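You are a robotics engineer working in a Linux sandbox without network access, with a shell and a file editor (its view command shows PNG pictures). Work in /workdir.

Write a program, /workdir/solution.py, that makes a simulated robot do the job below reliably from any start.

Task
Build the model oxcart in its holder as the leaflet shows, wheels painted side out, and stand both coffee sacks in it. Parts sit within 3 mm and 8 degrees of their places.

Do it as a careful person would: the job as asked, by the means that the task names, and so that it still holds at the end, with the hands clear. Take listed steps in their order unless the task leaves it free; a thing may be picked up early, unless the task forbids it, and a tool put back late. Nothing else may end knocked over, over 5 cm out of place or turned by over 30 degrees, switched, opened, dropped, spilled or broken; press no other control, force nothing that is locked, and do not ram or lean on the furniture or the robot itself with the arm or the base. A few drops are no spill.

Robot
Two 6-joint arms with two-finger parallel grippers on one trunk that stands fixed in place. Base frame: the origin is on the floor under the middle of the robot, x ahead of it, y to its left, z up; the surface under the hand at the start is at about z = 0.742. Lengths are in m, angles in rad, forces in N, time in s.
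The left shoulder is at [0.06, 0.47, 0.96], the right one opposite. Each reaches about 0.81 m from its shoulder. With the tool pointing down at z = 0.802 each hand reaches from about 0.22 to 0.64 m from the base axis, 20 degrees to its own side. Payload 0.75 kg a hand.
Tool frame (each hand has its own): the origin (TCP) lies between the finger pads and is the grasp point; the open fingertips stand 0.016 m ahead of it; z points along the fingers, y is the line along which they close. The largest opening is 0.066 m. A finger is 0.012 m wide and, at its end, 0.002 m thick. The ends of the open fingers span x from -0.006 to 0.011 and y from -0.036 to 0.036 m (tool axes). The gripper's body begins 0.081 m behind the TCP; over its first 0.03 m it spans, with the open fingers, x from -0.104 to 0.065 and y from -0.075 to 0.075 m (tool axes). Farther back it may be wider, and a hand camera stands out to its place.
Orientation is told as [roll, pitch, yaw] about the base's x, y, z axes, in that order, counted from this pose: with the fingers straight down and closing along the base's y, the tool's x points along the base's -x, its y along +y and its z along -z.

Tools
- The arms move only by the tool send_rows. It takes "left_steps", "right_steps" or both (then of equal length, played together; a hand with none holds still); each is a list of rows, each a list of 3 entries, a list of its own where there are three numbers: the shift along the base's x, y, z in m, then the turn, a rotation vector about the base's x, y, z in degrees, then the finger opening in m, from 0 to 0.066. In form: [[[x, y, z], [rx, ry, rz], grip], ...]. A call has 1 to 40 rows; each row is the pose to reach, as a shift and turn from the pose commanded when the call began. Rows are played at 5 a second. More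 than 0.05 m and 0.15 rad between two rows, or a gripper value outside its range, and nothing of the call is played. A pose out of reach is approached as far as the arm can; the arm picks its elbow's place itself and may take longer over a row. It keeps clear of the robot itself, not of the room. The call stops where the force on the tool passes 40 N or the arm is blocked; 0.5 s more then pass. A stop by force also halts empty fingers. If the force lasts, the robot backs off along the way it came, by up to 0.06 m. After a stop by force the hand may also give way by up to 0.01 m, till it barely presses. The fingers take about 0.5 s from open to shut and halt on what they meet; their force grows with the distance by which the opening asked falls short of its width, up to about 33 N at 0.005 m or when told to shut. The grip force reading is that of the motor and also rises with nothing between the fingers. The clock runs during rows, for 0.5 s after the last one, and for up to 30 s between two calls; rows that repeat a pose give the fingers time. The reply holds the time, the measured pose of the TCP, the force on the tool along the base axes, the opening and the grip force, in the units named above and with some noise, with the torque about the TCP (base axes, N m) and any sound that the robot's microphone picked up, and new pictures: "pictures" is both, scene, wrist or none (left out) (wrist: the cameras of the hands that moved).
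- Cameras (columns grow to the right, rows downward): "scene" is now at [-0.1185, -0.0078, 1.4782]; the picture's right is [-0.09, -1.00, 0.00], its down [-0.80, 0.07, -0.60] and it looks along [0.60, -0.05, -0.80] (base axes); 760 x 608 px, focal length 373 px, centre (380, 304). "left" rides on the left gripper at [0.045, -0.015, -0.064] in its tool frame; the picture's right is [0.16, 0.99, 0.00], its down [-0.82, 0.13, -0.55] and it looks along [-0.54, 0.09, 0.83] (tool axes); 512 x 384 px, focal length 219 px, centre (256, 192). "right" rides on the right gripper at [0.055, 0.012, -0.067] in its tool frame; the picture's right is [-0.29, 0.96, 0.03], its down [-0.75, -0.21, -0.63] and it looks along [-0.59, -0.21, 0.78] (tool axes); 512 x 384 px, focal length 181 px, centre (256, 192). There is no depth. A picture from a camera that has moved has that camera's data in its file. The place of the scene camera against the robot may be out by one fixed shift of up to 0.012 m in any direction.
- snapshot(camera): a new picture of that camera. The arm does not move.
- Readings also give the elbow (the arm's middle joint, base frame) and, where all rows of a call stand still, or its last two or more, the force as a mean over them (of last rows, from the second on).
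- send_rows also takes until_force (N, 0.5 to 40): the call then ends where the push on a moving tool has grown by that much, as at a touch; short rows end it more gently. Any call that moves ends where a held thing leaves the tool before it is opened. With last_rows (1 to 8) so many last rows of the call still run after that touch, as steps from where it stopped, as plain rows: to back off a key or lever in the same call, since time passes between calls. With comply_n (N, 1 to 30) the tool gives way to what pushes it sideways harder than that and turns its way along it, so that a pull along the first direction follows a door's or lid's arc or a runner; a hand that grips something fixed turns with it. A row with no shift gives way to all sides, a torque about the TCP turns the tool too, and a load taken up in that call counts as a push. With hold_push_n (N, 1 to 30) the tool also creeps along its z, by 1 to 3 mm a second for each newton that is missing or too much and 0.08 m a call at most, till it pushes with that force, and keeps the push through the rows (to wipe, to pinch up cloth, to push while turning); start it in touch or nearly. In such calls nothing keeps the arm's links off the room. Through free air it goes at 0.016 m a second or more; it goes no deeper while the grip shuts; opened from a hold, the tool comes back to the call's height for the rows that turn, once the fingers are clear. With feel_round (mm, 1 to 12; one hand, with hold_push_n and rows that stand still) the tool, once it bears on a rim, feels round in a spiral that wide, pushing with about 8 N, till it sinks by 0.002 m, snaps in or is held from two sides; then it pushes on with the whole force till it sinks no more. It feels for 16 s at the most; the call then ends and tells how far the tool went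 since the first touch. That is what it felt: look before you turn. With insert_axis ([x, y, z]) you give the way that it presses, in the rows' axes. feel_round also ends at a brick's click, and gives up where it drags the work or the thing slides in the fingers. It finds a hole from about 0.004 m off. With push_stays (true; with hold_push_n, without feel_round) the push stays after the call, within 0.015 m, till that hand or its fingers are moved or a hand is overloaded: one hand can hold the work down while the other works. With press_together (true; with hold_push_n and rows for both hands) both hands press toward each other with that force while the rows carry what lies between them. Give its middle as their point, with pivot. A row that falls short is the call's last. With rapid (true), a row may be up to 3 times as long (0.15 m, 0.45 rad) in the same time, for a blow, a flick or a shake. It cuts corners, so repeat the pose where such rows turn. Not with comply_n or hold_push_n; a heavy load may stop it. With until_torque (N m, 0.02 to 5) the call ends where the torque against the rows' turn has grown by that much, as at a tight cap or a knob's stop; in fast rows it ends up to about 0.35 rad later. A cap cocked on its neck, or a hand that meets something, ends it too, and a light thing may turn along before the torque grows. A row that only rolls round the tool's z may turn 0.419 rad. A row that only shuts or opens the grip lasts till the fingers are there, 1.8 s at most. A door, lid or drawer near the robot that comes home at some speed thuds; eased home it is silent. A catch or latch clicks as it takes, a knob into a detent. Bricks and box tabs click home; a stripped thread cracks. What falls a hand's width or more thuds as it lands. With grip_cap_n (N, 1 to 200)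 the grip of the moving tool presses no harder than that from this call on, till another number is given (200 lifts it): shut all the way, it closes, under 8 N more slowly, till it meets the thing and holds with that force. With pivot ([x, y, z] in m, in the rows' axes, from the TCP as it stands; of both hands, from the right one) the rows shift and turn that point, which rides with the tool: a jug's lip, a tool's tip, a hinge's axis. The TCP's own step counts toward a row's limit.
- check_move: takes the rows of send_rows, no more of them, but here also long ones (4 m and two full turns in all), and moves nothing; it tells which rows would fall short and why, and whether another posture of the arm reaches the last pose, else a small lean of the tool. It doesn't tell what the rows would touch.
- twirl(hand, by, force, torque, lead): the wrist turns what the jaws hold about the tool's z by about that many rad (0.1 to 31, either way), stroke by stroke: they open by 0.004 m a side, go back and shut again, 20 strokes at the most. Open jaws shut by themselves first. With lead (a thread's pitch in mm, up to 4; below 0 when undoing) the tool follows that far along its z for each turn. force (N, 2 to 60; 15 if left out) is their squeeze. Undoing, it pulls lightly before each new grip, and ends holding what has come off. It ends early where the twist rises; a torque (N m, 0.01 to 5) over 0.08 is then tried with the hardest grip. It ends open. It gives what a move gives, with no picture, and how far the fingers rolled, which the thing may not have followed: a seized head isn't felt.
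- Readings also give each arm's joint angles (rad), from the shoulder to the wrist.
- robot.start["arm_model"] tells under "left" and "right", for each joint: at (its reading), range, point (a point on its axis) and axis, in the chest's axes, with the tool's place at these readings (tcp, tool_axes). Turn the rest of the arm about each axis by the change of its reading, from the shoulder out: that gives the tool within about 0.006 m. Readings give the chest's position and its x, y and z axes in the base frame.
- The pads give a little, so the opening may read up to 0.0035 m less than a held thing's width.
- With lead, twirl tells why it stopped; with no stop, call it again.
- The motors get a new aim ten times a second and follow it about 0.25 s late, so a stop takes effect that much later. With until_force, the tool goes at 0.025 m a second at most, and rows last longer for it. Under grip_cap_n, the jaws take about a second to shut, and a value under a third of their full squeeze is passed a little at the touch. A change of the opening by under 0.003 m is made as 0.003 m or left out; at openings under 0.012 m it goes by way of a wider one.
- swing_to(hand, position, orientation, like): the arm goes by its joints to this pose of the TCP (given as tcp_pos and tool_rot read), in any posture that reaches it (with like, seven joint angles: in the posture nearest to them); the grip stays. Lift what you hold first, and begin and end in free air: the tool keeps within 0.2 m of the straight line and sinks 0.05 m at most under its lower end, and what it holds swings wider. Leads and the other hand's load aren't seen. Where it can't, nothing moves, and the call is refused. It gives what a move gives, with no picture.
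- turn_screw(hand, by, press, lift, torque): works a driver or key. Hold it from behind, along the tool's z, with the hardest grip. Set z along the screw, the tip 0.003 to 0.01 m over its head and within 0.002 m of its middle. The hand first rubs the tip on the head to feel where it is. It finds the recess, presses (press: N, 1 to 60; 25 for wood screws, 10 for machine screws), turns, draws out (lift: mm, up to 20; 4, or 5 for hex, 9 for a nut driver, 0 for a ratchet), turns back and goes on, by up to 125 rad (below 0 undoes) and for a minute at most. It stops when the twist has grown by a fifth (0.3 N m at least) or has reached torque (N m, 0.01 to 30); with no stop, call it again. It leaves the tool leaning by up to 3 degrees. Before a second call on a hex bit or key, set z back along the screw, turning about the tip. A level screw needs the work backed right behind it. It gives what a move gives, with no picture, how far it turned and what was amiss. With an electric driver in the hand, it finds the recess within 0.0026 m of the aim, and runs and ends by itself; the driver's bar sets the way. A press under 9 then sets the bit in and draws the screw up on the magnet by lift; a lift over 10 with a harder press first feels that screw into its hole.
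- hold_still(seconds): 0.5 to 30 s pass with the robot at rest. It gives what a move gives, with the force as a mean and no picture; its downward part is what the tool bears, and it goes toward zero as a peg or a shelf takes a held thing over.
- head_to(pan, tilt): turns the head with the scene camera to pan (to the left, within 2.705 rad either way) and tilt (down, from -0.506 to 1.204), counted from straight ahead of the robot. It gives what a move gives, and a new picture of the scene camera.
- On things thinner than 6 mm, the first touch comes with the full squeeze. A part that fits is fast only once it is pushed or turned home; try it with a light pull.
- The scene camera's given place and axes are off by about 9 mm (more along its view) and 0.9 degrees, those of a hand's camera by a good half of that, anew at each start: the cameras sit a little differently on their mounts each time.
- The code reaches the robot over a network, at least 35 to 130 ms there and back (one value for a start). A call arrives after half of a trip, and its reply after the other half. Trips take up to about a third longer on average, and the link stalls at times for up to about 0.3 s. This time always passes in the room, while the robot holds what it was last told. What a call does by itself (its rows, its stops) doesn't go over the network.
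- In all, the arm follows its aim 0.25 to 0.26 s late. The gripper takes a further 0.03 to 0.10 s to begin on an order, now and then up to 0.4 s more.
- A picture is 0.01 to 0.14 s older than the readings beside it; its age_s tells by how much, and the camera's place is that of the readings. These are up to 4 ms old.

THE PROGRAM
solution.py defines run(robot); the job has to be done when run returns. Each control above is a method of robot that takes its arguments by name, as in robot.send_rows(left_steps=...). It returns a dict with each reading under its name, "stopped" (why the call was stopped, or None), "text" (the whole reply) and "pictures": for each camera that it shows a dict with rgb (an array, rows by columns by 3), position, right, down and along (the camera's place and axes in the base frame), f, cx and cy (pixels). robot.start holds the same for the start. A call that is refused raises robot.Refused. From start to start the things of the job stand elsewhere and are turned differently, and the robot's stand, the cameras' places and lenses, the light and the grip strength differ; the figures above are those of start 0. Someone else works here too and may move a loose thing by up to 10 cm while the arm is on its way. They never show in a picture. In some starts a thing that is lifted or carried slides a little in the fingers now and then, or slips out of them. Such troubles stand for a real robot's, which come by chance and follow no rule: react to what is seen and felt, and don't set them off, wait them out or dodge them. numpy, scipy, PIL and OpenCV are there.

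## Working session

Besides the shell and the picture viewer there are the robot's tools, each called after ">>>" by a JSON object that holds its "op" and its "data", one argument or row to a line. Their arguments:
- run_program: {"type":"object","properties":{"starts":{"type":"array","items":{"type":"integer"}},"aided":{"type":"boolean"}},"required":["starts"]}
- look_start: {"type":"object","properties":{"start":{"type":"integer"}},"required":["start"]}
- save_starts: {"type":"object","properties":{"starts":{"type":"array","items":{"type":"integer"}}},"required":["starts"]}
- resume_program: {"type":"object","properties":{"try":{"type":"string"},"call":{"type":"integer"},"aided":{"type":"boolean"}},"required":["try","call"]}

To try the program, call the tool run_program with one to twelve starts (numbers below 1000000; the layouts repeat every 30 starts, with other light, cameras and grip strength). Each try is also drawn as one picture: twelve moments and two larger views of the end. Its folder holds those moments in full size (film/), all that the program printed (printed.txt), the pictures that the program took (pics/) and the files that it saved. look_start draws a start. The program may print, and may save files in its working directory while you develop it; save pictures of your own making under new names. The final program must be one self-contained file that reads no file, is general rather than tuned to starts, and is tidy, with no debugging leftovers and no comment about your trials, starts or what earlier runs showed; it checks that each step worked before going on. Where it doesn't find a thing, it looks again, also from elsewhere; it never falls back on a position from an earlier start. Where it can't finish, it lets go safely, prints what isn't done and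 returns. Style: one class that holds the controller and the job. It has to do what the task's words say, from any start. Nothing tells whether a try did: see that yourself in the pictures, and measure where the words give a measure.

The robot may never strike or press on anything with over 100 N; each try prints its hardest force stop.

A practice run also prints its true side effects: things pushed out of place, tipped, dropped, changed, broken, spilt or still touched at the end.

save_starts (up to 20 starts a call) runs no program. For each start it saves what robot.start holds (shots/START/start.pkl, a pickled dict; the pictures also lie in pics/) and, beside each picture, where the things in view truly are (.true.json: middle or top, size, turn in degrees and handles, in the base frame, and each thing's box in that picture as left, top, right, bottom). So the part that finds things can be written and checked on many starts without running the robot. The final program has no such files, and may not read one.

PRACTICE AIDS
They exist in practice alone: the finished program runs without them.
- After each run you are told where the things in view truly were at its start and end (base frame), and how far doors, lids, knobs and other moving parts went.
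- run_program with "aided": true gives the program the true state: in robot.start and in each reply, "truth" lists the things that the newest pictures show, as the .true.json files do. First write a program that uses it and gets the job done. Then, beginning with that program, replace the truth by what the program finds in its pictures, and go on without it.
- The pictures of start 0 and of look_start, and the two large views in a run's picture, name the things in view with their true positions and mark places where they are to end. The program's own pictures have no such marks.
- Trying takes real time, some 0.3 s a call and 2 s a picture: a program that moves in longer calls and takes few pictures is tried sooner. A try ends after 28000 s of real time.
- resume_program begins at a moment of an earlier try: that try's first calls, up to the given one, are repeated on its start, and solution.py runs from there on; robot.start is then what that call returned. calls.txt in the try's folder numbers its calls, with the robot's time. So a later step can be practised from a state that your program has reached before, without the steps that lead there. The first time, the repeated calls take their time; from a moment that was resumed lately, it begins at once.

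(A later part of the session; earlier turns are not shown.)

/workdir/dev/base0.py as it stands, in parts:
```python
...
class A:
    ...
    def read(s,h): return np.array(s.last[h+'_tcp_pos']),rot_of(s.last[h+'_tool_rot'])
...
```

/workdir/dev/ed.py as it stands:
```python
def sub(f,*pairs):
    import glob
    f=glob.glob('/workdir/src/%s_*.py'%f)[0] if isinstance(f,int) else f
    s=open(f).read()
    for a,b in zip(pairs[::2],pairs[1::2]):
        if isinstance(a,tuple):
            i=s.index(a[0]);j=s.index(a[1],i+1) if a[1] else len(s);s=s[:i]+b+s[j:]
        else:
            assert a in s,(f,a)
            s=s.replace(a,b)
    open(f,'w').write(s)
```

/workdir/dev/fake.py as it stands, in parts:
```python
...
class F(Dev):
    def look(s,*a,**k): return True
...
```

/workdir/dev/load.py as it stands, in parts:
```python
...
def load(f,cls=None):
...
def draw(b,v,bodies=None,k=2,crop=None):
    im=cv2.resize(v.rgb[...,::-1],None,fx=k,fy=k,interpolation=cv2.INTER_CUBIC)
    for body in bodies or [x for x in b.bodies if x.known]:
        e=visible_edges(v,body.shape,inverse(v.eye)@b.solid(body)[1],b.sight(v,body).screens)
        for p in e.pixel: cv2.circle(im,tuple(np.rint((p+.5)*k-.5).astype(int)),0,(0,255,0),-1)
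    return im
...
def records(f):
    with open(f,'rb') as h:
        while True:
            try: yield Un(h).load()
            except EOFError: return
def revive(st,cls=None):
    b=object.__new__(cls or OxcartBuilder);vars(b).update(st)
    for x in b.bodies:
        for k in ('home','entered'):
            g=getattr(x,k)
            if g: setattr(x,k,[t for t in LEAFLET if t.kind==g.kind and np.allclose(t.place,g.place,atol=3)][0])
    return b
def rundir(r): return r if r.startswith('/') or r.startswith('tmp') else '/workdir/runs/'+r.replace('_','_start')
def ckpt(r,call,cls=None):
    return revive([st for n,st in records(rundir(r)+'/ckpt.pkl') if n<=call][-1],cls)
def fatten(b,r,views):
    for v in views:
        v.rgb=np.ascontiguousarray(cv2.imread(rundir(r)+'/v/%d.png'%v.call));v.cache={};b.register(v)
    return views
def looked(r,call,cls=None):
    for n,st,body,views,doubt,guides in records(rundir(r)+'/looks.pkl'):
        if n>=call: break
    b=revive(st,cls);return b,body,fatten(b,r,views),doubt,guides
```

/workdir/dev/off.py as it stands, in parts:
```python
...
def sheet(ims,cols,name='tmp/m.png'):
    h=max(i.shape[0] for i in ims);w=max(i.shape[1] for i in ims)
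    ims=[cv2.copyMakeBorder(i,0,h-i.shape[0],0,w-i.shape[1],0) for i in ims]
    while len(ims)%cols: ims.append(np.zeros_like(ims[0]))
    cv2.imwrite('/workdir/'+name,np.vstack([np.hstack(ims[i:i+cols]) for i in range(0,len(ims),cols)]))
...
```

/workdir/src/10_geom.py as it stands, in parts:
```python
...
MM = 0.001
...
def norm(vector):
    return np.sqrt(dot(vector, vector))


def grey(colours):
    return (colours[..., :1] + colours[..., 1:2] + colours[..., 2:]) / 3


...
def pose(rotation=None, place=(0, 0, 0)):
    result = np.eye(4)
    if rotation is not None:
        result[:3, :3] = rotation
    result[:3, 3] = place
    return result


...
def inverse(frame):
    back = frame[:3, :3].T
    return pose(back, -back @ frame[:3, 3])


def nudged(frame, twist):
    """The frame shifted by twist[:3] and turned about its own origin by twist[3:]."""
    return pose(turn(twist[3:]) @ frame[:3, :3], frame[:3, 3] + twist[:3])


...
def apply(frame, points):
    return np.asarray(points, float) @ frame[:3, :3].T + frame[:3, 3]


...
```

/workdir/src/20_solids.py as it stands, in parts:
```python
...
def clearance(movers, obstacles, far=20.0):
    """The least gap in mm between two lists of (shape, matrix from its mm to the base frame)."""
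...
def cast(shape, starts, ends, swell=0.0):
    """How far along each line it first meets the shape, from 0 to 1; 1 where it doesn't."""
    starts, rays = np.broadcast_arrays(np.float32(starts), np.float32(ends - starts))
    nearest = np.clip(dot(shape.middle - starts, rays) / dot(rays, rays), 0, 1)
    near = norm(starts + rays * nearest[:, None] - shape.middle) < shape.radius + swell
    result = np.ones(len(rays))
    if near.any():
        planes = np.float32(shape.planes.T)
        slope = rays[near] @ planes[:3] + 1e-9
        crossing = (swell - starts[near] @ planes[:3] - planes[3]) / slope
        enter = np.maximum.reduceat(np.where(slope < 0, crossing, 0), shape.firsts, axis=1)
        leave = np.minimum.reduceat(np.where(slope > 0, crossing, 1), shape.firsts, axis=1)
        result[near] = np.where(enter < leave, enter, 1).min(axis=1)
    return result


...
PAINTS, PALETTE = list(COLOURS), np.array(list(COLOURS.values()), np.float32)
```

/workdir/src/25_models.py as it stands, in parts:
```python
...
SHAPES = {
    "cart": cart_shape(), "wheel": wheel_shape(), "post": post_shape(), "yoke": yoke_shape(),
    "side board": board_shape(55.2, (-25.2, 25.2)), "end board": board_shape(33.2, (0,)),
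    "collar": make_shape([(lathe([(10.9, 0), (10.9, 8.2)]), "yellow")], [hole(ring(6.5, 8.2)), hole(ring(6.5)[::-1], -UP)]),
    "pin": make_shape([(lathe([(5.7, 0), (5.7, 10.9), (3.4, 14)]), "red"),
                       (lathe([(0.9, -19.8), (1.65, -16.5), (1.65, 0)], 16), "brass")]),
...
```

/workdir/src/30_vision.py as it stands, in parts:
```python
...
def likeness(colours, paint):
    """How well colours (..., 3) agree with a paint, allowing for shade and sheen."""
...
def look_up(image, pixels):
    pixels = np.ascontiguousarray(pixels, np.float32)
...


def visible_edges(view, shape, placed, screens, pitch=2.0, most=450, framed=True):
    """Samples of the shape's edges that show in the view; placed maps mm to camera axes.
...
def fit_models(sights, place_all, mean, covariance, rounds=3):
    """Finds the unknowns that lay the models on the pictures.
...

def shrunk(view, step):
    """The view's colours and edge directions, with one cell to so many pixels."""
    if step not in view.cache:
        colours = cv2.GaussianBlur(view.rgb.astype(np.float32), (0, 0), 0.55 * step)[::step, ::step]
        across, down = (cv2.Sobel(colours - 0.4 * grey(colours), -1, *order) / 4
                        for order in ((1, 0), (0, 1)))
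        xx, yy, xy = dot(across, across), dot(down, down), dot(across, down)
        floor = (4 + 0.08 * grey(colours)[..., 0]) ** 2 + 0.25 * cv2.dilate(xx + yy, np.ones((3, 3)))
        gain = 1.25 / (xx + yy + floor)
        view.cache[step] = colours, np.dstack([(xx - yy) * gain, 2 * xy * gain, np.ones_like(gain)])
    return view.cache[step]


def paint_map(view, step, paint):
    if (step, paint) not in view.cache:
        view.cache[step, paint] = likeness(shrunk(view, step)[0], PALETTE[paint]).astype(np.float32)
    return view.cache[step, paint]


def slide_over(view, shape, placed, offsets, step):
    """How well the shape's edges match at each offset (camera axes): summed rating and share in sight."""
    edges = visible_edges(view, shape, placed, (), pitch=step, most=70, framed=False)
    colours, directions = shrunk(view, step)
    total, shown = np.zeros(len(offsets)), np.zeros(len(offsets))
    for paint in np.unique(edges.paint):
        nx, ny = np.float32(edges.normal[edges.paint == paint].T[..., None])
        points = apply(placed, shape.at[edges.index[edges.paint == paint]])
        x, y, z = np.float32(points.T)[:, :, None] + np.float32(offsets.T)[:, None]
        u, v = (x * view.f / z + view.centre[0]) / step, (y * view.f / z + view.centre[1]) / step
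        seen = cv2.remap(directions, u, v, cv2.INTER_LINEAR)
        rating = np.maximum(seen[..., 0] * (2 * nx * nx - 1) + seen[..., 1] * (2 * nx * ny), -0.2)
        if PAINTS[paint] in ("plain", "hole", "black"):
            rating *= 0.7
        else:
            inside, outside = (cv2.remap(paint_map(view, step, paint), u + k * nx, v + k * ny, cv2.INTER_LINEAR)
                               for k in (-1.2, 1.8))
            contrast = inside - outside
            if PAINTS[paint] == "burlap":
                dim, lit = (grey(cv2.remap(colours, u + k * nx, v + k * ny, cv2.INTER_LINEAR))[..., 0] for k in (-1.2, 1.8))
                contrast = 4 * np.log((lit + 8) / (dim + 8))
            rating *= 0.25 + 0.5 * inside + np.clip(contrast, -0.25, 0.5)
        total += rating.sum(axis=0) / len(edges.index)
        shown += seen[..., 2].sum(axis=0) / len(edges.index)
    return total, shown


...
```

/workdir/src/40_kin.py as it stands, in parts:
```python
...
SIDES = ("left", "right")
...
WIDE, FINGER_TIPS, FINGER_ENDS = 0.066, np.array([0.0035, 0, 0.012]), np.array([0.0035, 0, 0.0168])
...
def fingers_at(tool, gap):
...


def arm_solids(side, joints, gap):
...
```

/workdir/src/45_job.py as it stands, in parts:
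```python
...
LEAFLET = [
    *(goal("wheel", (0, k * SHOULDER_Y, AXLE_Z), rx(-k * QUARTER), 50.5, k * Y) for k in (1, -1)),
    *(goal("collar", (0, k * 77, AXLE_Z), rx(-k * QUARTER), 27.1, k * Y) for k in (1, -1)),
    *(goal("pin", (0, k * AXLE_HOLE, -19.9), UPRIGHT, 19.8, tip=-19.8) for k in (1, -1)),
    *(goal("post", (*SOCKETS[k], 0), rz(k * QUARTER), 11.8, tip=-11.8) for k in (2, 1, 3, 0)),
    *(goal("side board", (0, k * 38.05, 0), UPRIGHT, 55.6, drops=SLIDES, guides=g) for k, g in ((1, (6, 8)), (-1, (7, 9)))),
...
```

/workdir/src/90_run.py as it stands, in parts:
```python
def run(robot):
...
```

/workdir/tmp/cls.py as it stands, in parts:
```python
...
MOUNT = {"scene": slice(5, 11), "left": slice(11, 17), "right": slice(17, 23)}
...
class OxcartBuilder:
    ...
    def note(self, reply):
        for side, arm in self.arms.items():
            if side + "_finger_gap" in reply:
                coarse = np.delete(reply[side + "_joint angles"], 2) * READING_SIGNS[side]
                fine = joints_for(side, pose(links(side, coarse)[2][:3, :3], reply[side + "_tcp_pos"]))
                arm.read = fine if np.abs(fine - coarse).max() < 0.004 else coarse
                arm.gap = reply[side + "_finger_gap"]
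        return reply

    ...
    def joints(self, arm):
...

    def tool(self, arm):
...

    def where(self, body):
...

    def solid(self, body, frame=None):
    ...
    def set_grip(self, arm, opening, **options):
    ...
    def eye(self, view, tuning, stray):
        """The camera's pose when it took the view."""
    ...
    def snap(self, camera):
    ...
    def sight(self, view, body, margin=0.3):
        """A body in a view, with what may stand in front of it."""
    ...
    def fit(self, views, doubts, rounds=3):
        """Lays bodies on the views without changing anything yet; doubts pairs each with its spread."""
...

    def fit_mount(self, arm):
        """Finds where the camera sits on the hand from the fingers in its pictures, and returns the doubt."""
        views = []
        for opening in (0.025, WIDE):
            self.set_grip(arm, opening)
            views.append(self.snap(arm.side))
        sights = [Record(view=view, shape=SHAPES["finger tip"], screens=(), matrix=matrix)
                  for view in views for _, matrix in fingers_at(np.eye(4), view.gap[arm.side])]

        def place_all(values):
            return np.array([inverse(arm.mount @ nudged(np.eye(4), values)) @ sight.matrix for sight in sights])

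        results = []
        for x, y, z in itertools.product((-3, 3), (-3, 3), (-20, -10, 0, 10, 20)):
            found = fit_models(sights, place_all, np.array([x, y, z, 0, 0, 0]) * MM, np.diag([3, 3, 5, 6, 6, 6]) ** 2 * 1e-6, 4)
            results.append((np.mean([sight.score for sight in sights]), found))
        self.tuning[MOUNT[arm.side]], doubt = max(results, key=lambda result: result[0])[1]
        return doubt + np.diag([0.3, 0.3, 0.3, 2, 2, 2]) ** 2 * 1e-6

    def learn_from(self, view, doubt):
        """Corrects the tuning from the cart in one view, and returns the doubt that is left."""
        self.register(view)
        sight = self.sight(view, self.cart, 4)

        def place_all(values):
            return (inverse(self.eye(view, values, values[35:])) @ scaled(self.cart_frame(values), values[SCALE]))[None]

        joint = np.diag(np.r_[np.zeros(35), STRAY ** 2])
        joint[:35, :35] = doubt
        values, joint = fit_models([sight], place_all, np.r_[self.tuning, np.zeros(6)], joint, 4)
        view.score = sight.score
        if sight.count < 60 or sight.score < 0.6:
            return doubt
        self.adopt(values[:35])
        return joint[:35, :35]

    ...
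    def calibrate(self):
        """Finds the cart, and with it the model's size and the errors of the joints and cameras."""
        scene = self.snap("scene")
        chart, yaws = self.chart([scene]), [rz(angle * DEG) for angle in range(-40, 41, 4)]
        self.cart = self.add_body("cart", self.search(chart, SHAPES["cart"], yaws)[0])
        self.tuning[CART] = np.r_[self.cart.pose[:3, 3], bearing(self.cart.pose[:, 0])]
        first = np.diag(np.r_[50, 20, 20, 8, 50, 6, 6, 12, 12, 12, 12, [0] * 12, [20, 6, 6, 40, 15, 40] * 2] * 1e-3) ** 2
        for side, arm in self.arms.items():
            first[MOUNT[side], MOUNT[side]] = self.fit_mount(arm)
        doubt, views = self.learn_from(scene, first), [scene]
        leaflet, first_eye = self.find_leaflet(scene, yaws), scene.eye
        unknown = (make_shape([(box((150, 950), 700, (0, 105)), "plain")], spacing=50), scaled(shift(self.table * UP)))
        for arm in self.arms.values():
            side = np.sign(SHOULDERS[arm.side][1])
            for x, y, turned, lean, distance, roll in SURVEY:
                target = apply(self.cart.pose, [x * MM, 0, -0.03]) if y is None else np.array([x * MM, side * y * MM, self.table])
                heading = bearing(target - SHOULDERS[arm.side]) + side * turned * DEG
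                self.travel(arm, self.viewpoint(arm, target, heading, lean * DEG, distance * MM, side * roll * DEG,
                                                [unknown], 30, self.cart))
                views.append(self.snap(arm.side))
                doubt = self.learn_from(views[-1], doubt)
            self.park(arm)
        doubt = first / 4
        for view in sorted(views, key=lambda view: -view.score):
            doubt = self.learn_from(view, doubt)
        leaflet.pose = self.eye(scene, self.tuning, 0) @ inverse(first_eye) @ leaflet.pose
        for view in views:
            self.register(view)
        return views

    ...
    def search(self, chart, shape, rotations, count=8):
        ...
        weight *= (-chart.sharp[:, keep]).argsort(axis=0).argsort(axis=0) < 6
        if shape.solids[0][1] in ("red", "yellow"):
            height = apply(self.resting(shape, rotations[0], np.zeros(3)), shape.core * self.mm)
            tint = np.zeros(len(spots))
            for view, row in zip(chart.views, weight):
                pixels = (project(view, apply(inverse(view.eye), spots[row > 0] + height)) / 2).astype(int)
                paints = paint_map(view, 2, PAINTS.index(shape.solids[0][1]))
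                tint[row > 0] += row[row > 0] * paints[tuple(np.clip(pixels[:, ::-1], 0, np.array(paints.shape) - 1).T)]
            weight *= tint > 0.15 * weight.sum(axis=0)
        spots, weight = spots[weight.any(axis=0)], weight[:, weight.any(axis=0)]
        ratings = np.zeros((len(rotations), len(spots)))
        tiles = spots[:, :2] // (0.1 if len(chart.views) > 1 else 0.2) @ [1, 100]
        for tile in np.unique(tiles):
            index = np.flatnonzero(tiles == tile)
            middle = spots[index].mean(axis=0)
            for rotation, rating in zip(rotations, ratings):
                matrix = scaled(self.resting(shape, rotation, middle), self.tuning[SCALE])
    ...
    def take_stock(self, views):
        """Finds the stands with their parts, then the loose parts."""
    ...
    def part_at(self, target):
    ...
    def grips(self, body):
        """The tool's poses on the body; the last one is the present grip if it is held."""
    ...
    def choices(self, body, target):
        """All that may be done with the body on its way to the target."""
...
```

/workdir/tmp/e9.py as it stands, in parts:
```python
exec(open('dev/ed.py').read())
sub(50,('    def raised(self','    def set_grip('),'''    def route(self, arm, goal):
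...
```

```bash
cd /workdir; cat dev/lib.py | head -40; cat dev/fake.py; cat > tmp/x.py <<'E'
exec(open('dev/load.py').read())
b,body,views,doubt,guides=looked('019_16',72)
b.look(body,views,doubt,guides)
ims=[draw(b,v,k=1) for v in views]
arm=b.arms['right'];print(b.tool(arm),b.cart.pose,b.table)
for x in b.bodies:
    if x.known: print(x.kind,np.round(apply(inverse(b.cart.pose),x.pose[:3,3])*1e3), round(clearance(arm_solids('right',b.joints(arm),arm.gap)[:4],[b.solid(x)],50),1))
cv2.imwrite('tmp/m.png',np.hstack(ims))
E
python tmp/x.py
```

```text
import os;os.environ['OPENBLAS_NUM_THREADS']='1'
import sys,pickle,glob,time,json
for f in sorted(glob.glob('/workdir/src/[1-4]*.py')): exec(compile(open(f).read(),f,'exec'))
np.set_printoptions(precision=3,suppress=True,linewidth=200)
def sheet(ims,cols,name='tmp/m.png'):
    h=max(i.shape[0] for i in ims);w=max(i.shape[1] for i in ims)
    ims=[cv2.copyMakeBorder(i,0,h-i.shape[0],0,w-i.shape[1],0) for i in ims]
    while len(ims)%cols: ims.append(np.zeros_like(ims[0]))
    cv2.imwrite('/workdir/'+name,np.vstack([np.hstack(ims[i:i+cols]) for i in range(0,len(ims),cols)]))
# offline dry run of the job with a kinematic robot and blind looks
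exec(open('/workdir/dev/load.py').read())
exec(compile(open('/workdir/dev/debug.py').read(),'/workdir/dev/debug.py','exec'))
class R:
    class Refused(Exception): pass
    def __init__(s,start): s.start=start;s.r=dict(start)
    def send_rows(s,**k):
        for h in SIDES:
            if h+'_steps' in k:
                a,b_,g=k[h+'_steps'][-1];arm=B.arms[h];q=joints_for(h,nudged(links(h,arm.aim)[2],np.r_[a,np.radians(b_)]))
                assert np.isfinite(q).all(),'aim out of range'
                q=q-np.choose(arm.way,lead(q))
                s.r[h+'_joint angles']=np.insert(q*READING_SIGNS[h],2,0);s.r[h+'_finger_gap']=g or max(arm.width-.001,0);s.r[h+'_tcp_pos']=links(h,q)[2][:3,3];s.r['clock']+=.5+.2*len(k[h+'_steps'])
        return dict(s.r,stopped=None)
    snapshot=swing_to=hold_still=send_rows
class F(Dev):
    def look(s,*a,**k): return True
    def find_in_hand(s,*a): pass
    def seek(s,x): x.known=True
os.makedirs('/workdir/tmp/fake',exist_ok=True);os.chdir('/workdir/tmp/fake');os.system('rm -rf *')
for n in map(int,sys.argv[1:]):
    B,views=stocked_load(n,F);ROBOT=B.robot=Counted(R(B.robot.start));t=time.time();print(n,end=': ');LIMIT=60
    for x in B.bodies: x.stocked={'post':B.block,'side board':B.rack,'end board':B.rack}.get(x.kind)
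    for a in B.arms.values(): B.park(a)
    B.build();print(ROBOT.n,ROBOT.clock,time.time()-t)
[[-0.73 -0.69  0.    0.35]
 [-0.69  0.73 -0.   -0.06]
 [ 0.   -0.   -1.    0.76]
 [ 0.    0.    0.    1.  ]] [[ 0.99  0.11  0.    0.48]
 [-0.11  0.99  0.   -0.13]
 [ 0.    0.    1.    0.81]
 [ 0.    0.    0.    1.  ]] 0.7272433954273536
base plate [-489.   77. -806.] 50
cart [ 0. -0.  0.] 6.5
leaflet [ 136. -243.  -69.] 50
block [119. 250. -79.] 50
rack [  19. -181.  -80.] 50
post [115. 322. -55.] 50
post [119. 274. -56.] 50
post [123. 227. -56.] 50
post [126. 179. -55.] 50
side board [  10. -126.  -72.] 50
end board [  15. -163.  -73.] 50
side board [  22. -201.  -73.] 50
end board [  28. -235.  -73.] 50
wheel [-182.  237.  -79.] 50
wheel [-142. -204.  -83.] 50
yoke [-107.  341.  -80.] 50
sack [ -96. -311.  -81.] 50
sack [ -81. -393.  -81.] 50
collar [-134.   56.  -82.] 12.5
pin [-213.  -68.  -74.] 50
pin [149.  16. -73.] 50
```

View /workdir/tmp/m.png

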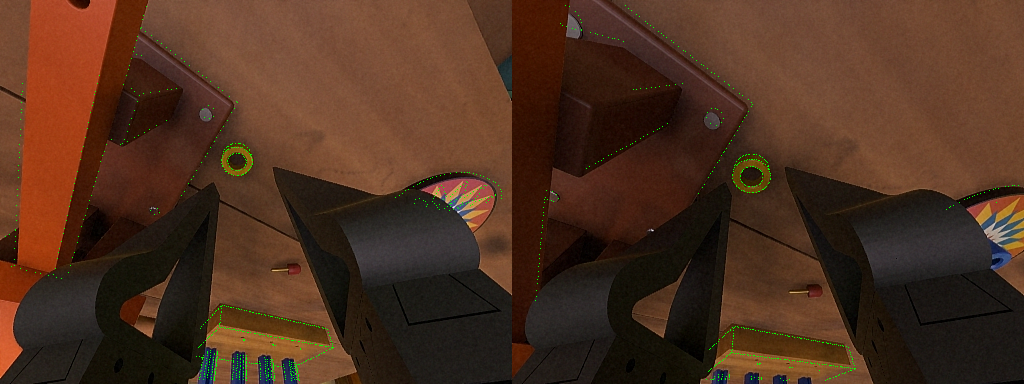

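View /workdir/runs/019_start16/film/07_187s.png

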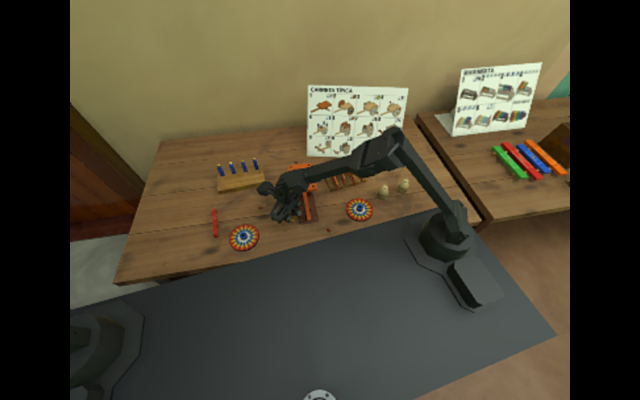

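```bash
cd /workdir; cat > tmp/x.py <<'E'
exec(open('dev/load.py').read())
for n in (3,4,7,9,15,16):
    st,views=next(records(f'runs/019_start{n}/stock.pkl'));b=revive(st)
    print(n,'sc %.3f'%b.tuning[0],'L',np.round(b.tuning[11:17]*1e3),np.round(b.tuning[23:29]*1e3),'R',np.round(b.tuning[17:23]*1e3),np.round(b.tuning[29:35]*1e3));print('  ',''.join(str(min(9,int(v.score*10))) for v in views),[x.kind for x in b.bodies if not x.known])
b,body,views,doubt,guides=looked('019_16',72)
b.look(body,views,doubt,guides)
v=views[-1];im=draw(b,v,k=2)
for sh,M in v.robot[5:7] if len(v.robot)>5 else []:
    e=visible_edges(v,sh,inverse(v.eye)@M,())
    for p in e.pixel: cv2.circle(im,tuple(np.rint((p+.5)*2-.5).astype(int)),1,(0,0,255),-1)
cv2.imwrite('tmp/m.png',np.uint8(255*(im/255.)**0.6))
E
python tmp/x.py
```

```text
3 sc 1.048 L [ 1. -1. -6.  6.  8. 11.] [ 14.   0.   7. -10.   6.  -7.] R [  1.   5.  -0. -11.  -7.  -7.] [-2.  1. -4. 20. -7. 18.]
   988978800077788999999999999 []
4 sc 0.976 L [-2.  4.  1. -3.  4. -5.] [ 30.  -2.   3. -74.   3.  23.] R [-4.  3.  8.  5.  6.  4.] [ -6.  -2.   2.  11.  -5. -25.]
   989989807008888999998809999 []
7 sc 0.995 L [-1. -8. -2.  4. -4.  5.] [-22.   1.  -4.  31. -18. -15.] R [ 1.  0. -2. -1.  2.  0.] [-41.  -6.   4.  78.  41. -17.]
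   888988868288788788750005788 []
9 sc 1.029 L [  5.  -4.  -4.   3. -14.   3.] [  40.   -9.    6. -116.    8.  -88.] R [-3.  0. -1. -1.  5. -2.] [  8.  -1.   4. -33.  -9.  83.]
   889888605078788987985878989 []
15 sc 0.955 L [  5. -11.  -5.   9.  -2. -10.] [ -6.  -0.   9.  32.   1. -26.] R [ 4. -2. -2. -4.  8. -5.] [ 21.   6.  -5. -49.  -4.  77.]
   989988860088888899886808988 []
16 sc 0.942 L [ 2. -3. -4.  6. -5.  6.] [ -7.  20.  -7.  48. -39.  74.] R [ 1.  0. 13. -4. -1. 11.] [-34. -18.  -1.  64. -10.  16.]
   999899800008888526897336839 ['collar', 'pin']
```

View /workdir/tmp/m.png

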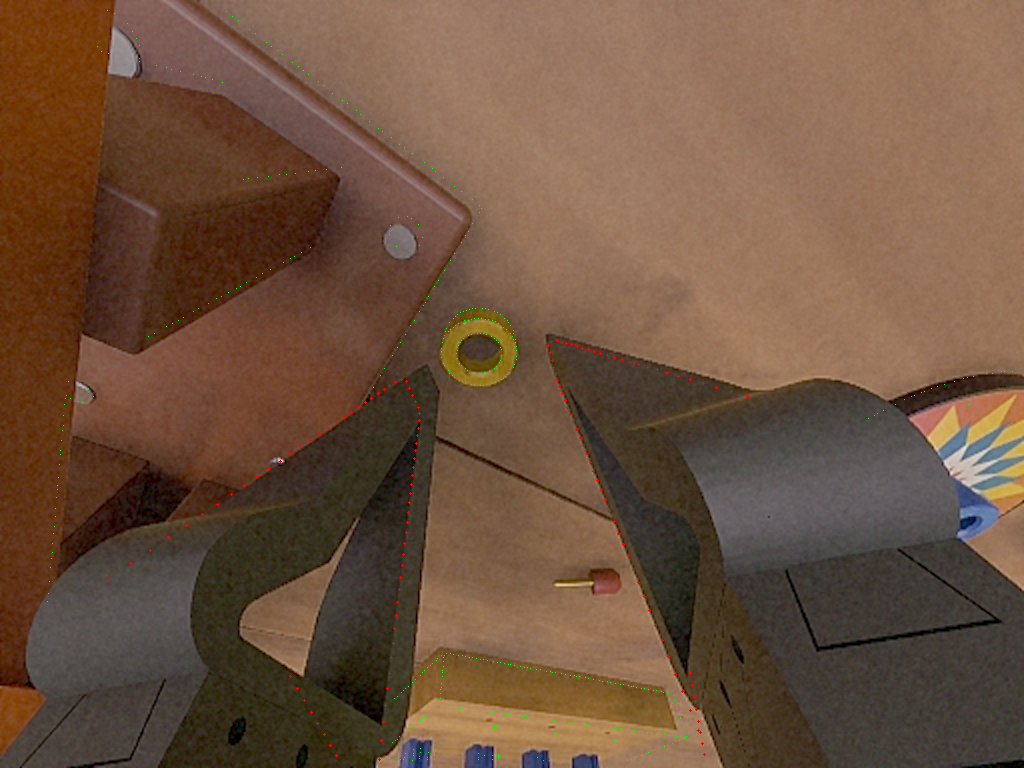

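```bash
cd /workdir; ls runs/019_start16/v | sort -n | head -7 | tr '\n' ' '; ls runs/*/stock.pkl | tr '\n' ' '; cat > tmp/x.py <<'E'
exec(open('dev/load.py').read())
ims=[]
for n in (3,4,7,9,15,16):
    st,views=next(records(f'runs/019_start{n}/stock.pkl'));b=revive(st);r=f'019_{n}';fatten(b,r,views)
    cs=sorted(int(x[:-4]) for x in os.listdir(rundir(r)+'/v'))[1:5]
    for i,side in enumerate(SIDES):
        arm=b.arms[side];sv=[v for v in views if v.camera==side]
        fv=[Record(**{**vars(sv[0]),'rgb':cv2.imread(rundir(r)+'/v/%d.png'%c),'gap':{side:g}}) for c,g in zip(cs[2*i:],(0.025,WIDE))]
        mean=Record(**{**vars(sv[0]),'rgb':np.uint8(np.mean([v.rgb for v in sv],axis=0))})
        if n in (15,16): ims+=[fv[0].rgb[...,::-1],fv[1].rgb[...,::-1],mean.rgb[...,::-1]]
        for name,vs in (('two',fv),('mean',[mean])):
            sights=[Record(view=v,shape=SHAPES['finger tip'],screens=(),matrix=M) for v in vs for _,M in fingers_at(np.eye(4),v.gap[side])]
            pa=lambda x: np.array([inverse(arm.mount@nudged(np.eye(4),x))@s.matrix for s in sights])
            res=[]
            for x,y,z in itertools.product((-3,3),(-3,3),(-20,-10,0,10,20)):
                f=fit_models(sights,pa,np.array([x,y,z,0,0,0])*MM,np.diag([3,3,5,6,6,6])**2*1e-6,4)
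                res.append((np.mean([s.score for s in sights]),np.mean([s.edges.backing.mean() for s in sights]),np.round(f[0]*1e3,1)))
            a=max(res,key=lambda r:r[0]);c=max(res,key=lambda r:r[1])
            print(n,side,name,'%.2f %.2f'%a[:2],a[2],'|','%.2f %.2f'%c[:2],c[2],sum(norm(x[2][:3]-c[2][:3])<1.5 for x in res), np.round(b.tuning[MOUNT[side]]*1e3,1) if name=='mean' else '')
sheet([cv2.resize(i,None,fx=.7,fy=.7) for i in ims],3)
E
python tmp/x.py
```

```text
5.png 7.png 9.png 11.png 13.png 15.png 17.png runs/014_start10/stock.pkl runs/014_start20/stock.pkl runs/014_start6/stock.pkl runs/014_start8/stock.pkl runs/019_start15/stock.pkl runs/019_start16/stock.pkl runs/019_start3/stock.pkl runs/019_start4/stock.pkl runs/019_start7/stock.pkl runs/019_start9/stock.pkl 3 left two 0.76 0.66 [ 1.1 -0.9 -5.5 11.5  7.7  9.6] | 0.76 0.66 [ 1.1 -0.9 -5.5 11.5  7.7  9.6] 14 
3 left mean 0.86 0.77 [-1.4 -4.7 12.9  9.2 17.6 -0.1] | 0.86 0.77 [-1.4 -4.7 12.8  9.4 17.5 -0.1] 3 [ 1.1 -0.9 -5.8  6.2  7.5 10.6]
3 right two 0.73 0.63 [ 0.5  5.1  0.2 -6.  -8.4 -8.3] | 0.73 0.64 [ 0.5  5.2  0.  -6.5 -8.8 -8.4] 9 
3 right mean 0.72 0.61 [  1.2  -0.2  18.6  -5.7 -14.1  -2.2] | 0.70 0.66 [ 0.7  5.1 -0.1 -6.8 -9.5 -7. ] 11 [  0.7   4.9  -0.  -10.7  -7.2  -7.4]
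4 left two 0.72 0.51 [-2.4  4.3  0.3 -2.1 -0.2 -6.5] | 0.72 0.52 [-2.   4.5 -0.2 -1.4 -5.  -6.7] 10 
4 left mean 0.75 0.60 [-3.6  3.7  2.8  2.2 15.  -6.8] | 0.74 0.71 [-3.   4.   1.6  0.5  7.5 -7.4] 10 [-2.4  4.1  1.1 -3.1  3.6 -4.8]
4 right two 0.76 0.61 [-3.6  2.7  8.   9.4  5.1  2.9] | 0.74 0.65 [-3.6  2.9  7.2  7.2  5.8  2.8] 14 
4 right mean 0.78 0.75 [-3.3  2.7  7.5  6.8  3.2  4.6] | 0.78 0.75 [-3.2  2.7  7.3  6.3  1.8  4.1] 13 [-3.7  2.6  7.6  4.7  6.5  4.3]
7 left two 0.71 0.55 [-0.8 -7.9 -2.7  9.  -6.7  3.4] | 0.69 0.57 [-1.1 -7.8 -3.8  7.4 -4.5  1.6] 9 
7 left mean 0.85 0.73 [ -5.1 -10.6  16.5   9.2  25.8 -27.6] | 0.82 0.79 [-1.8 -8.  -2.2  6.9  3.5 -1.6] 11 [-1.2 -7.9 -2.4  4.4 -3.8  5.3]
7 right two 0.82 0.69 [ 0.3  0.5 -2.8  3.   7.1 -1.4] | 0.81 0.69 [ 0.4  0.5 -2.9  2.9  6.6 -1.2] 15 
7 right mean 0.91 0.89 [ 1.2  0.3 -2.   2.2 -1.1  0.8] | 0.91 0.89 [ 1.2  0.3 -2.   2.2 -1.1  0.8] 15 [ 1.   0.2 -1.8 -1.   1.8  0.1]
9 left two 0.74 0.66 [  4.9  -4.2  -3.6   5.  -13.8   4.8] | 0.74 0.66 [  4.9  -4.2  -3.6   5.  -13.8   4.8] 14 
9 left mean 0.83 0.73 [ -3.9  -8.3   7.5   2.4  30.2 -31.4] | 0.80 0.75 [ 3.9 -4.4 -3.8  4.4 -3.9  2.9] 15 [  4.9  -3.8  -3.6   3.1 -14.1   3.2]
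9 right two 0.77 0.71 [-2.9  0.2 -0.7  4.6  3.9 -2.9] | 0.77 0.72 [-2.9  0.2 -1.   4.   3.9 -2.9] 13 
9 right mean 0.85 0.80 [-2.4 -0.1 -0.7  2.4  0.6 -0.2] | 0.84 0.82 [-2.6  0.  -1.1  2.   1.  -0.8] 15 [-3.   0.3 -1.3 -0.8  4.8 -1.7]
15 left two 0.84 0.74 [  5.2 -10.6  -5.3  11.5  -4.9  -8.7] | 0.84 0.74 [  5.2 -10.6  -5.3  11.5  -4.9  -8.7] 3 
15 left mean 0.94 0.92 [  4.8 -10.7  -4.4  10.6  -1.  -10.9] | 0.94 0.92 [  4.8 -10.7  -4.4  10.7  -1.7 -10.6] 6 [  4.9 -10.6  -4.7   8.9  -2.5 -10.5]
15 right two 0.64 0.52 [ 4.1 -1.6 -1.8  0.   5.  -4.4] | 0.62 0.55 [ 4.4 -1.4 -2.5 -0.2  3.2 -2.5] 14 
15 right mean 0.71 0.67 [ 4.3 -1.6 -2.4 -1.4  4.4 -2.1] | 0.71 0.68 [ 4.3 -1.5 -2.5 -1.5  4.5 -2.1] 13 [ 4.1 -2.1 -2.2 -4.3  8.1 -5.4]
16 left two 0.74 0.64 [ 1.9 -2.5 -4.1  9.2 -2.7  6.7] | 0.73 0.65 [ 1.9 -2.4 -4.5  8.4 -2.8  6.8] 15 
16 left mean 0.79 0.66 [-1.7 -8.6 14.3  9.5 12.1 -3.5] | 0.77 0.73 [ 1.6 -2.5 -4.1  8.9 -1.   5.4] 14 [ 2.1 -2.7 -3.6  6.4 -5.5  6.4]
16 right two 0.74 0.65 [-0.   4.3 -5.7 -4.4  1.5  1.6] | 0.74 0.65 [ 0.1  4.3 -5.6 -3.6 -0.3  1.7] 10 
16 right mean 0.75 0.65 [ 1.1 -0.2 14.  -2.7 -8.8 11. ] | 0.70 0.66 [ 0.3  4.2 -5.5 -3.6 -2.   2.4] 15 [ 1.2  0.2 13.3 -4.3 -0.6 10.8]
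```

View /workdir/tmp/m.png

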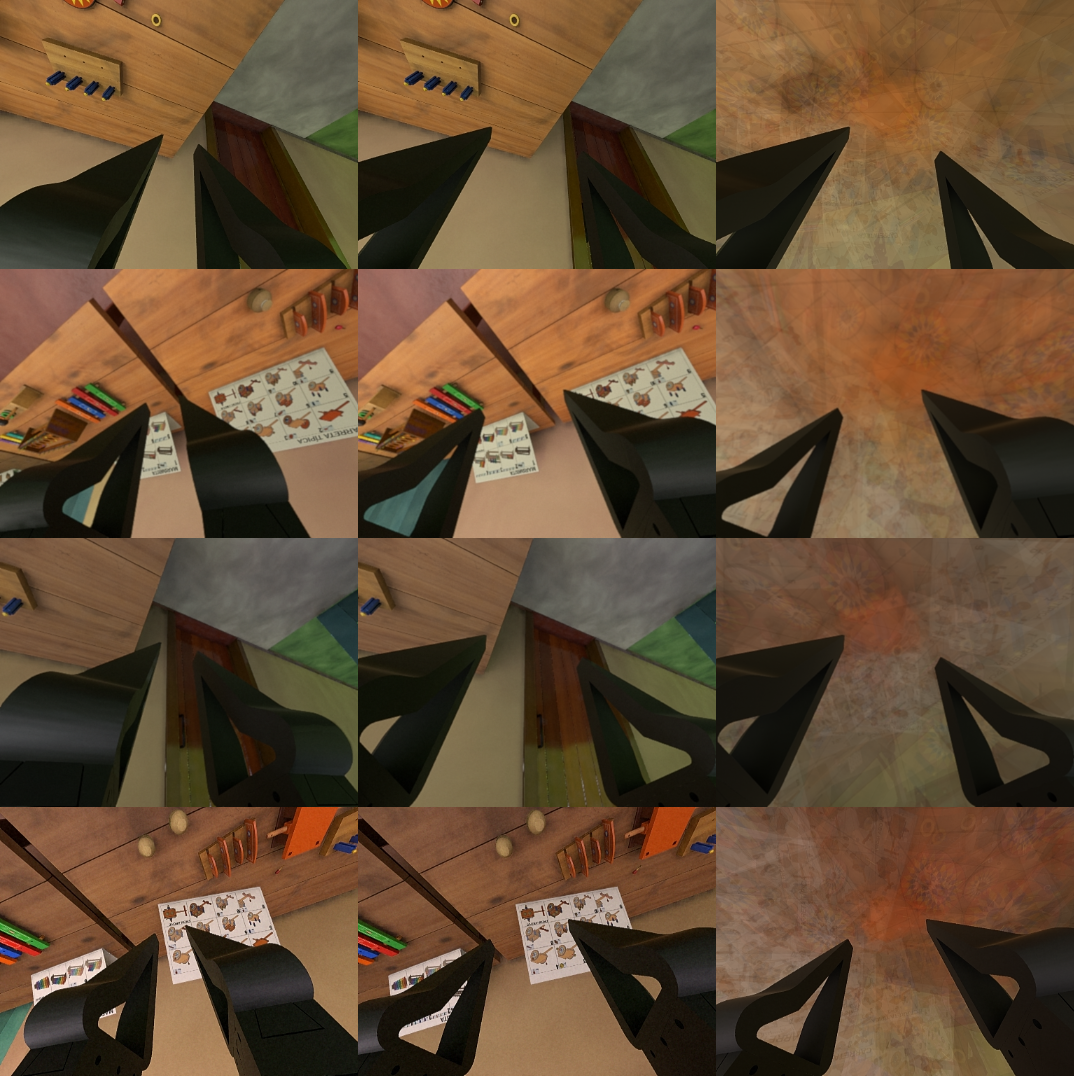

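```bash
cd /workdir; cat > tmp/e.py <<'E'
exec(open('dev/ed.py').read())
sub(60,('    def fit_mount','    def learn_from'),'''    def fit_mount(self, arm, views):
        """Finds where the camera sits on the hand from the fingers in its pictures, and returns the doubt."""
        sights = [Record(view=view, shape=SHAPES["finger tip"], screens=(), matrix=matrix)
                  for view in views for _, matrix in fingers_at(np.eye(4), view.gap[arm.side])]

        def place_all(values):
            return np.array([inverse(arm.mount @ nudged(np.eye(4), values)) @ sight.matrix for sight in sights])

        results = []
        for place in itertools.product((-7, 0, 7), (-7, 0, 7), (-12, 0, 12)):
            found = fit_models(sights, place_all, np.r_[place, 0, 0, 0] * MM, np.diag([3, 3, 5, 6, 6, 6]) ** 2 * 1e-6, 4)
            results.append((np.mean([darkness(sight) for sight in sights]), found))
        self.tuning[MOUNT[arm.side]], doubt = max(results, key=lambda result: result[0])[1]
        return doubt + np.diag([0.3, 0.3, 0.3, 2, 2, 2]) ** 2 * 1e-6

''',
'''        for side, arm in self.arms.items():
            first[MOUNT[side], MOUNT[side]] = self.fit_mount(arm)
''','''        fingers = {side: [] for side in SIDES}
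        for side, arm in self.arms.items():
            for opening in (0.025, WIDE):
                self.set_grip(arm, opening)
                fingers[side].append(self.snap(side))
            first[MOUNT[side], MOUNT[side]] = self.fit_mount(arm, fingers[side])
''',
'''        doubt = first / 4
''','''        doubt = first / 4
        for side, arm in self.arms.items():
            fingers[side][-1].rgb = np.uint8(np.mean([view.rgb for view in views if view.camera == side], axis=0))
            doubt[MOUNT[side], MOUNT[side]] = self.fit_mount(arm, fingers[side]) / 4
''')
sub(30,'def shrunk(','''def darkness(sight):
    """How much darker the picture is just inside a sight's outline than just outside it."""
    if not sight.count:
        return 0.0
    colours = np.float32(look_up(sight.view.rgb, sight.edges.pixel[:, None] + sight.edges.normal[:, None] * [[-1.5], [1.5]]))
    return np.minimum(np.diff(grey(colours), axis=1), 60).mean()


def shrunk(''')
E
python tmp/e.py; cat > tmp/x.py <<'E'
exec(open('dev/load.py').read())
import resource
for n in (3,4,7,9,15,16):
    st,views=next(records(f'runs/019_start{n}/stock.pkl'));b=revive(st);r=f'019_{n}';fatten(b,r,views)
    cs=sorted(int(x[:-4]) for x in os.listdir(rundir(r)+'/v'))[1:5]
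    for i,side in enumerate(SIDES):
        arm=b.arms[side];sv=[v for v in views if v.camera==side]
        fv=[Record(**{**vars(sv[0]),'rgb':cv2.imread(rundir(r)+'/v/%d.png'%c),'gap':{side:g}}) for c,g in zip(cs[2*i:],(0.025,WIDE))]
        t=time.time();b.fit_mount(arm,fv);a=b.tuning[MOUNT[side]].copy();t=time.time()-t
        fv[1].rgb=np.uint8(np.mean([v.rgb for v in sv],axis=0));b.fit_mount(arm,fv)
        print(n,side,np.round(a*1e3,1),np.round(b.tuning[MOUNT[side]]*1e3,1),round(t,1))
print(resource.getrusage(0).ru_maxrss/1e3)
b.bodies=b.bodies[:3];t=time.time();b.take_stock(views);print(resource.getrusage(0).ru_maxrss/1e3,time.time()-t)
print(sum(sum(x.nbytes for x in (c if isinstance(c,tuple) else [c])) for v in views for c in v.cache.values())/1e6)
E
python tmp/x.py
```

```text
3 left [ 1.1 -0.9 -5.4 11.2  7.   9.5] [ 1.1 -1.  -5.5 11.2  7.4  8.9] 3.7
3 right [ 0.3  5.6 -1.3 -6.5 -5.4 -8. ] [ 0.2  5.5 -1.4 -8.  -4.  -7.1] 4.1
4 left [-2.2  4.1  1.  -0.6 -3.  -7.2] [-2.6  4.4  0.4  0.6  2.2 -7.2] 3.8
4 right [-3.4  2.7  7.6  8.   4.3  2.7] [-3.6  2.8  7.2  7.1  5.9  3.5] 3.8
7 left [-0.5 -7.9 -2.8  9.  -9.7  4.3] [-0.7 -7.9 -2.9  9.9 -7.   3.5] 2.9
7 right [ 0.5  0.5 -2.9  2.9  6.2 -1.1] [ 0.6  0.4 -2.9  2.5  5.4 -0.4] 3.0
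9 left [  4.9  -4.4  -2.6   6.8 -15.6   4.8] [  4.6  -4.2  -3.7   5.  -11.    4.4] 4.0
9 right [-2.9  0.2 -0.7  4.6  4.1 -3. ] [-2.9  0.2 -0.8  4.1  3.7 -2. ] 3.7
15 left [  5.5 -10.6  -4.7  12.   -7.6  -8.2] [  5.3 -10.6  -5.   11.7  -5.9  -8.8] 3.3
15 right [ 4.2 -1.6 -1.9 -0.1  3.6 -3.5] [ 4.3 -1.4 -2.3  0.4  4.3 -2.3] 3.6
16 left [ 1.9 -2.4 -4.3  8.8 -3.2  6.7] [ 2.  -2.4 -4.4  8.7 -4.6  6.4] 3.3
16 right [-0.   4.3 -5.7 -3.8  1.2  1.4] [-0.1  4.4 -6.8 -6.4  3.3  2.3] 3.4
182.652
713.88 106.35737466812134
328.553728
```

```bash
cd /workdir; cat > tmp/e.py <<'E'
exec(open('dev/ed.py').read())
sub(20,'''    near = norm(starts + rays * nearest[:, None] - shape.middle) < shape.radius + swell
    result = np.ones(len(rays))
    if near.any():
        planes = np.float32(shape.planes.T)
''','''    passing = np.flatnonzero(norm(starts + rays * nearest[:, None] - shape.middle) < shape.radius + swell)
    result, planes = np.ones(len(rays)), np.float32(shape.planes.T)
    for first in range(0, len(passing), 2000):
        near = passing[first:first + 2000]
''')
sub(30,'''        view.cache[step] = colours, np.dstack([(xx - yy) * gain, 2 * xy * gain, np.ones_like(gain)])
''','''        directions = np.dstack([(xx - yy) * gain, 2 * xy * gain, np.ones_like(gain)])
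        view.cache[step] = np.uint8(colours + 0.5), np.uint8(100 * directions + 128.5)
''','''likeness(shrunk(view, step)[0], PALETTE[paint]).astype(np.float32)''','''np.uint8(255 * likeness(shrunk(view, step)[0], PALETTE[paint]))''',
'''seen = cv2.remap(directions, u, v, cv2.INTER_LINEAR)''','''seen = np.float32(cv2.remap(directions, u, v, cv2.INTER_LINEAR, borderValue=(128,) * 3)) / 100 - 1.28''',
'''            inside, outside = (cv2.remap(paint_map(view, step, paint), u + k * nx, v + k * ny, cv2.INTER_LINEAR)
''','''            inside, outside = (cv2.remap(paint_map(view, step, paint), u + k * nx, v + k * ny, cv2.INTER_LINEAR) / 255
''','''                dim, lit = (grey(cv2.remap(colours, u + k * nx, v + k * ny, cv2.INTER_LINEAR))[..., 0] for k in (-1.2, 1.8))
''','''                dim, lit = (grey(np.float32(cv2.remap(colours, u + k * nx, v + k * ny, cv2.INTER_LINEAR)))[..., 0]
                            for k in (-1.2, 1.8))
''','''    """The view's colours and edge directions, with one cell to so many pixels."""''','''    """The view's colours and edge directions as bytes, with one cell to so many pixels."""''')
sub(65,'weight *= tint > 0.15 * weight.sum(axis=0)','weight *= tint > 38 * weight.sum(axis=0)')
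E
python tmp/e.py; cat > tmp/x.py <<'E'
exec(open('dev/load.py').read())
import resource,cProfile,pstats
n=9;st,views=next(records(f'runs/019_start{n}/stock.pkl'));b=revive(st);r=f'019_{n}';fatten(b,r,views)
old=[(x.kind,x.pose) for x in b.bodies]
b.bodies=b.bodies[:3];t=time.time();cProfile.run('b.take_stock(views)','tmp/prof');print(resource.getrusage(0).ru_maxrss/1e3,time.time()-t)
print([round(min(norm(x.pose[:3,3]-p[:3,3]) for k,p in old if k==x.kind)*1e3,1) if x.known else x.kind for x in b.bodies])
pstats.Stats('tmp/prof').sort_stats('cumtime').print_stats(16)
E
python tmp/x.py | cut -c1-150 | grep -v "^$" & cat > tmp/y.py <<'E'
exec(open('dev/load.py').read())
for r,c in (('019_3',79),('019_4',97),('019_9',252)):
    b=ckpt(r,c);body=[x for x in b.bodies if x.holder][0];t=next(t for t in LEAFLET if t.kind==body.kind and not b.part_at(t))
    ch=b.choices(body,t);g=len(ch.grips.tools)-1
    print(r,np.round(body.pose[:3,:3],2).tolist(),body.pose[:3,3]*1e3,(ch.lay.grip==g).sum(),len(ch.lay.grip),(ch.fit.grip==g).sum(),b.where(body)[:3,3]*1e3,b.table)
E
python tmp/y.py; wait
```

```text
019_3 [[0.88, 0.02, 0.48], [0.01, -1.0, 0.01], [0.48, -0.0, -0.88]] [ 2.33 -0.65 15.1 ] 0 47637 6 [495.24 120.95 774.51] 0.7406174299678535
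019_4 [[0.0, 0.0, -1.0], [1.0, -0.01, 0.0], [-0.01, -1.0, -0.0]] [ 9.26 -0.07  9.57] 0 199772 10 [393.52  37.57 775.59] 0.734815977117314
019_9 [[0.03, -0.18, -0.98], [1.0, 0.03, 0.02], [0.02, -0.98, 0.18]] [10.68 -0.2   8.29] 0 217547 0 [464.52 190.76 776.87] 0.7329240276410145
433.488 161.16687655448914
[0.0, 0.0, 0.0, 0.0, 0.0, 0.0, 0.0, 0.0, 0.0, 0.0, 0.0, 0.0, 0.0, 0.0, 0.0, 0.0, 0.0, 0.0, 0.0, 0.0, 0.0, 0.0, 0.0]
Mon Jan  4 22:50:32 2027    tmp/prof
         25404453 function calls (25400278 primitive calls) in 161.164 seconds
   Ordered by: cumulative time
   List reduced from 278 to 16 due to restriction <16>
   ncalls  tottime  percall  cumtime  percall filename:lineno(function)
        1    0.000    0.000  161.164  161.164 {built-in method builtins.exec}
        1    0.000    0.000  161.164  161.164 <string>:1(<module>)
        1    0.002    0.002  161.164  161.164 /workdir/tmp/cls.py:562(take_stock)
        7    0.009    0.001  146.031   20.862 /workdir/tmp/cls.py:542(locate)
        7    5.459    0.780  113.152   16.165 /workdir/tmp/cls.py:482(search)
    48144   30.366    0.001  101.728    0.002 /workdir/src/30_vision.py:202(slide_over)
    51723   11.499    0.000   50.551    0.001 /workdir/src/30_vision.py:35(visible_edges)
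       57    0.031    0.001   36.431    0.639 /workdir/tmp/cls.py:522(examine)
       85    0.015    0.000   33.213    0.391 /workdir/tmp/cls.py:265(fit)
       85    0.330    0.004   32.751    0.385 /workdir/src/30_vision.py:134(fit_models)
    71369   12.630    0.000   26.493    0.000 /workdir/src/20_solids.py:98(cast)
   240521   15.963    0.000   15.963    0.000 {remap}
   201444    4.849    0.000   13.888    0.000 /workdir/src/30_vision.py:217(<genexpr>)
        4    0.269    0.067   11.243    2.811 /workdir/tmp/cls.py:455(chart)
       60    0.017    0.000   10.557    0.176 /workdir/src/20_solids.py:114(free_way)
   612745    1.835    0.000   10.348    0.000 /workdir/src/10_geom.py:16(dot)
```

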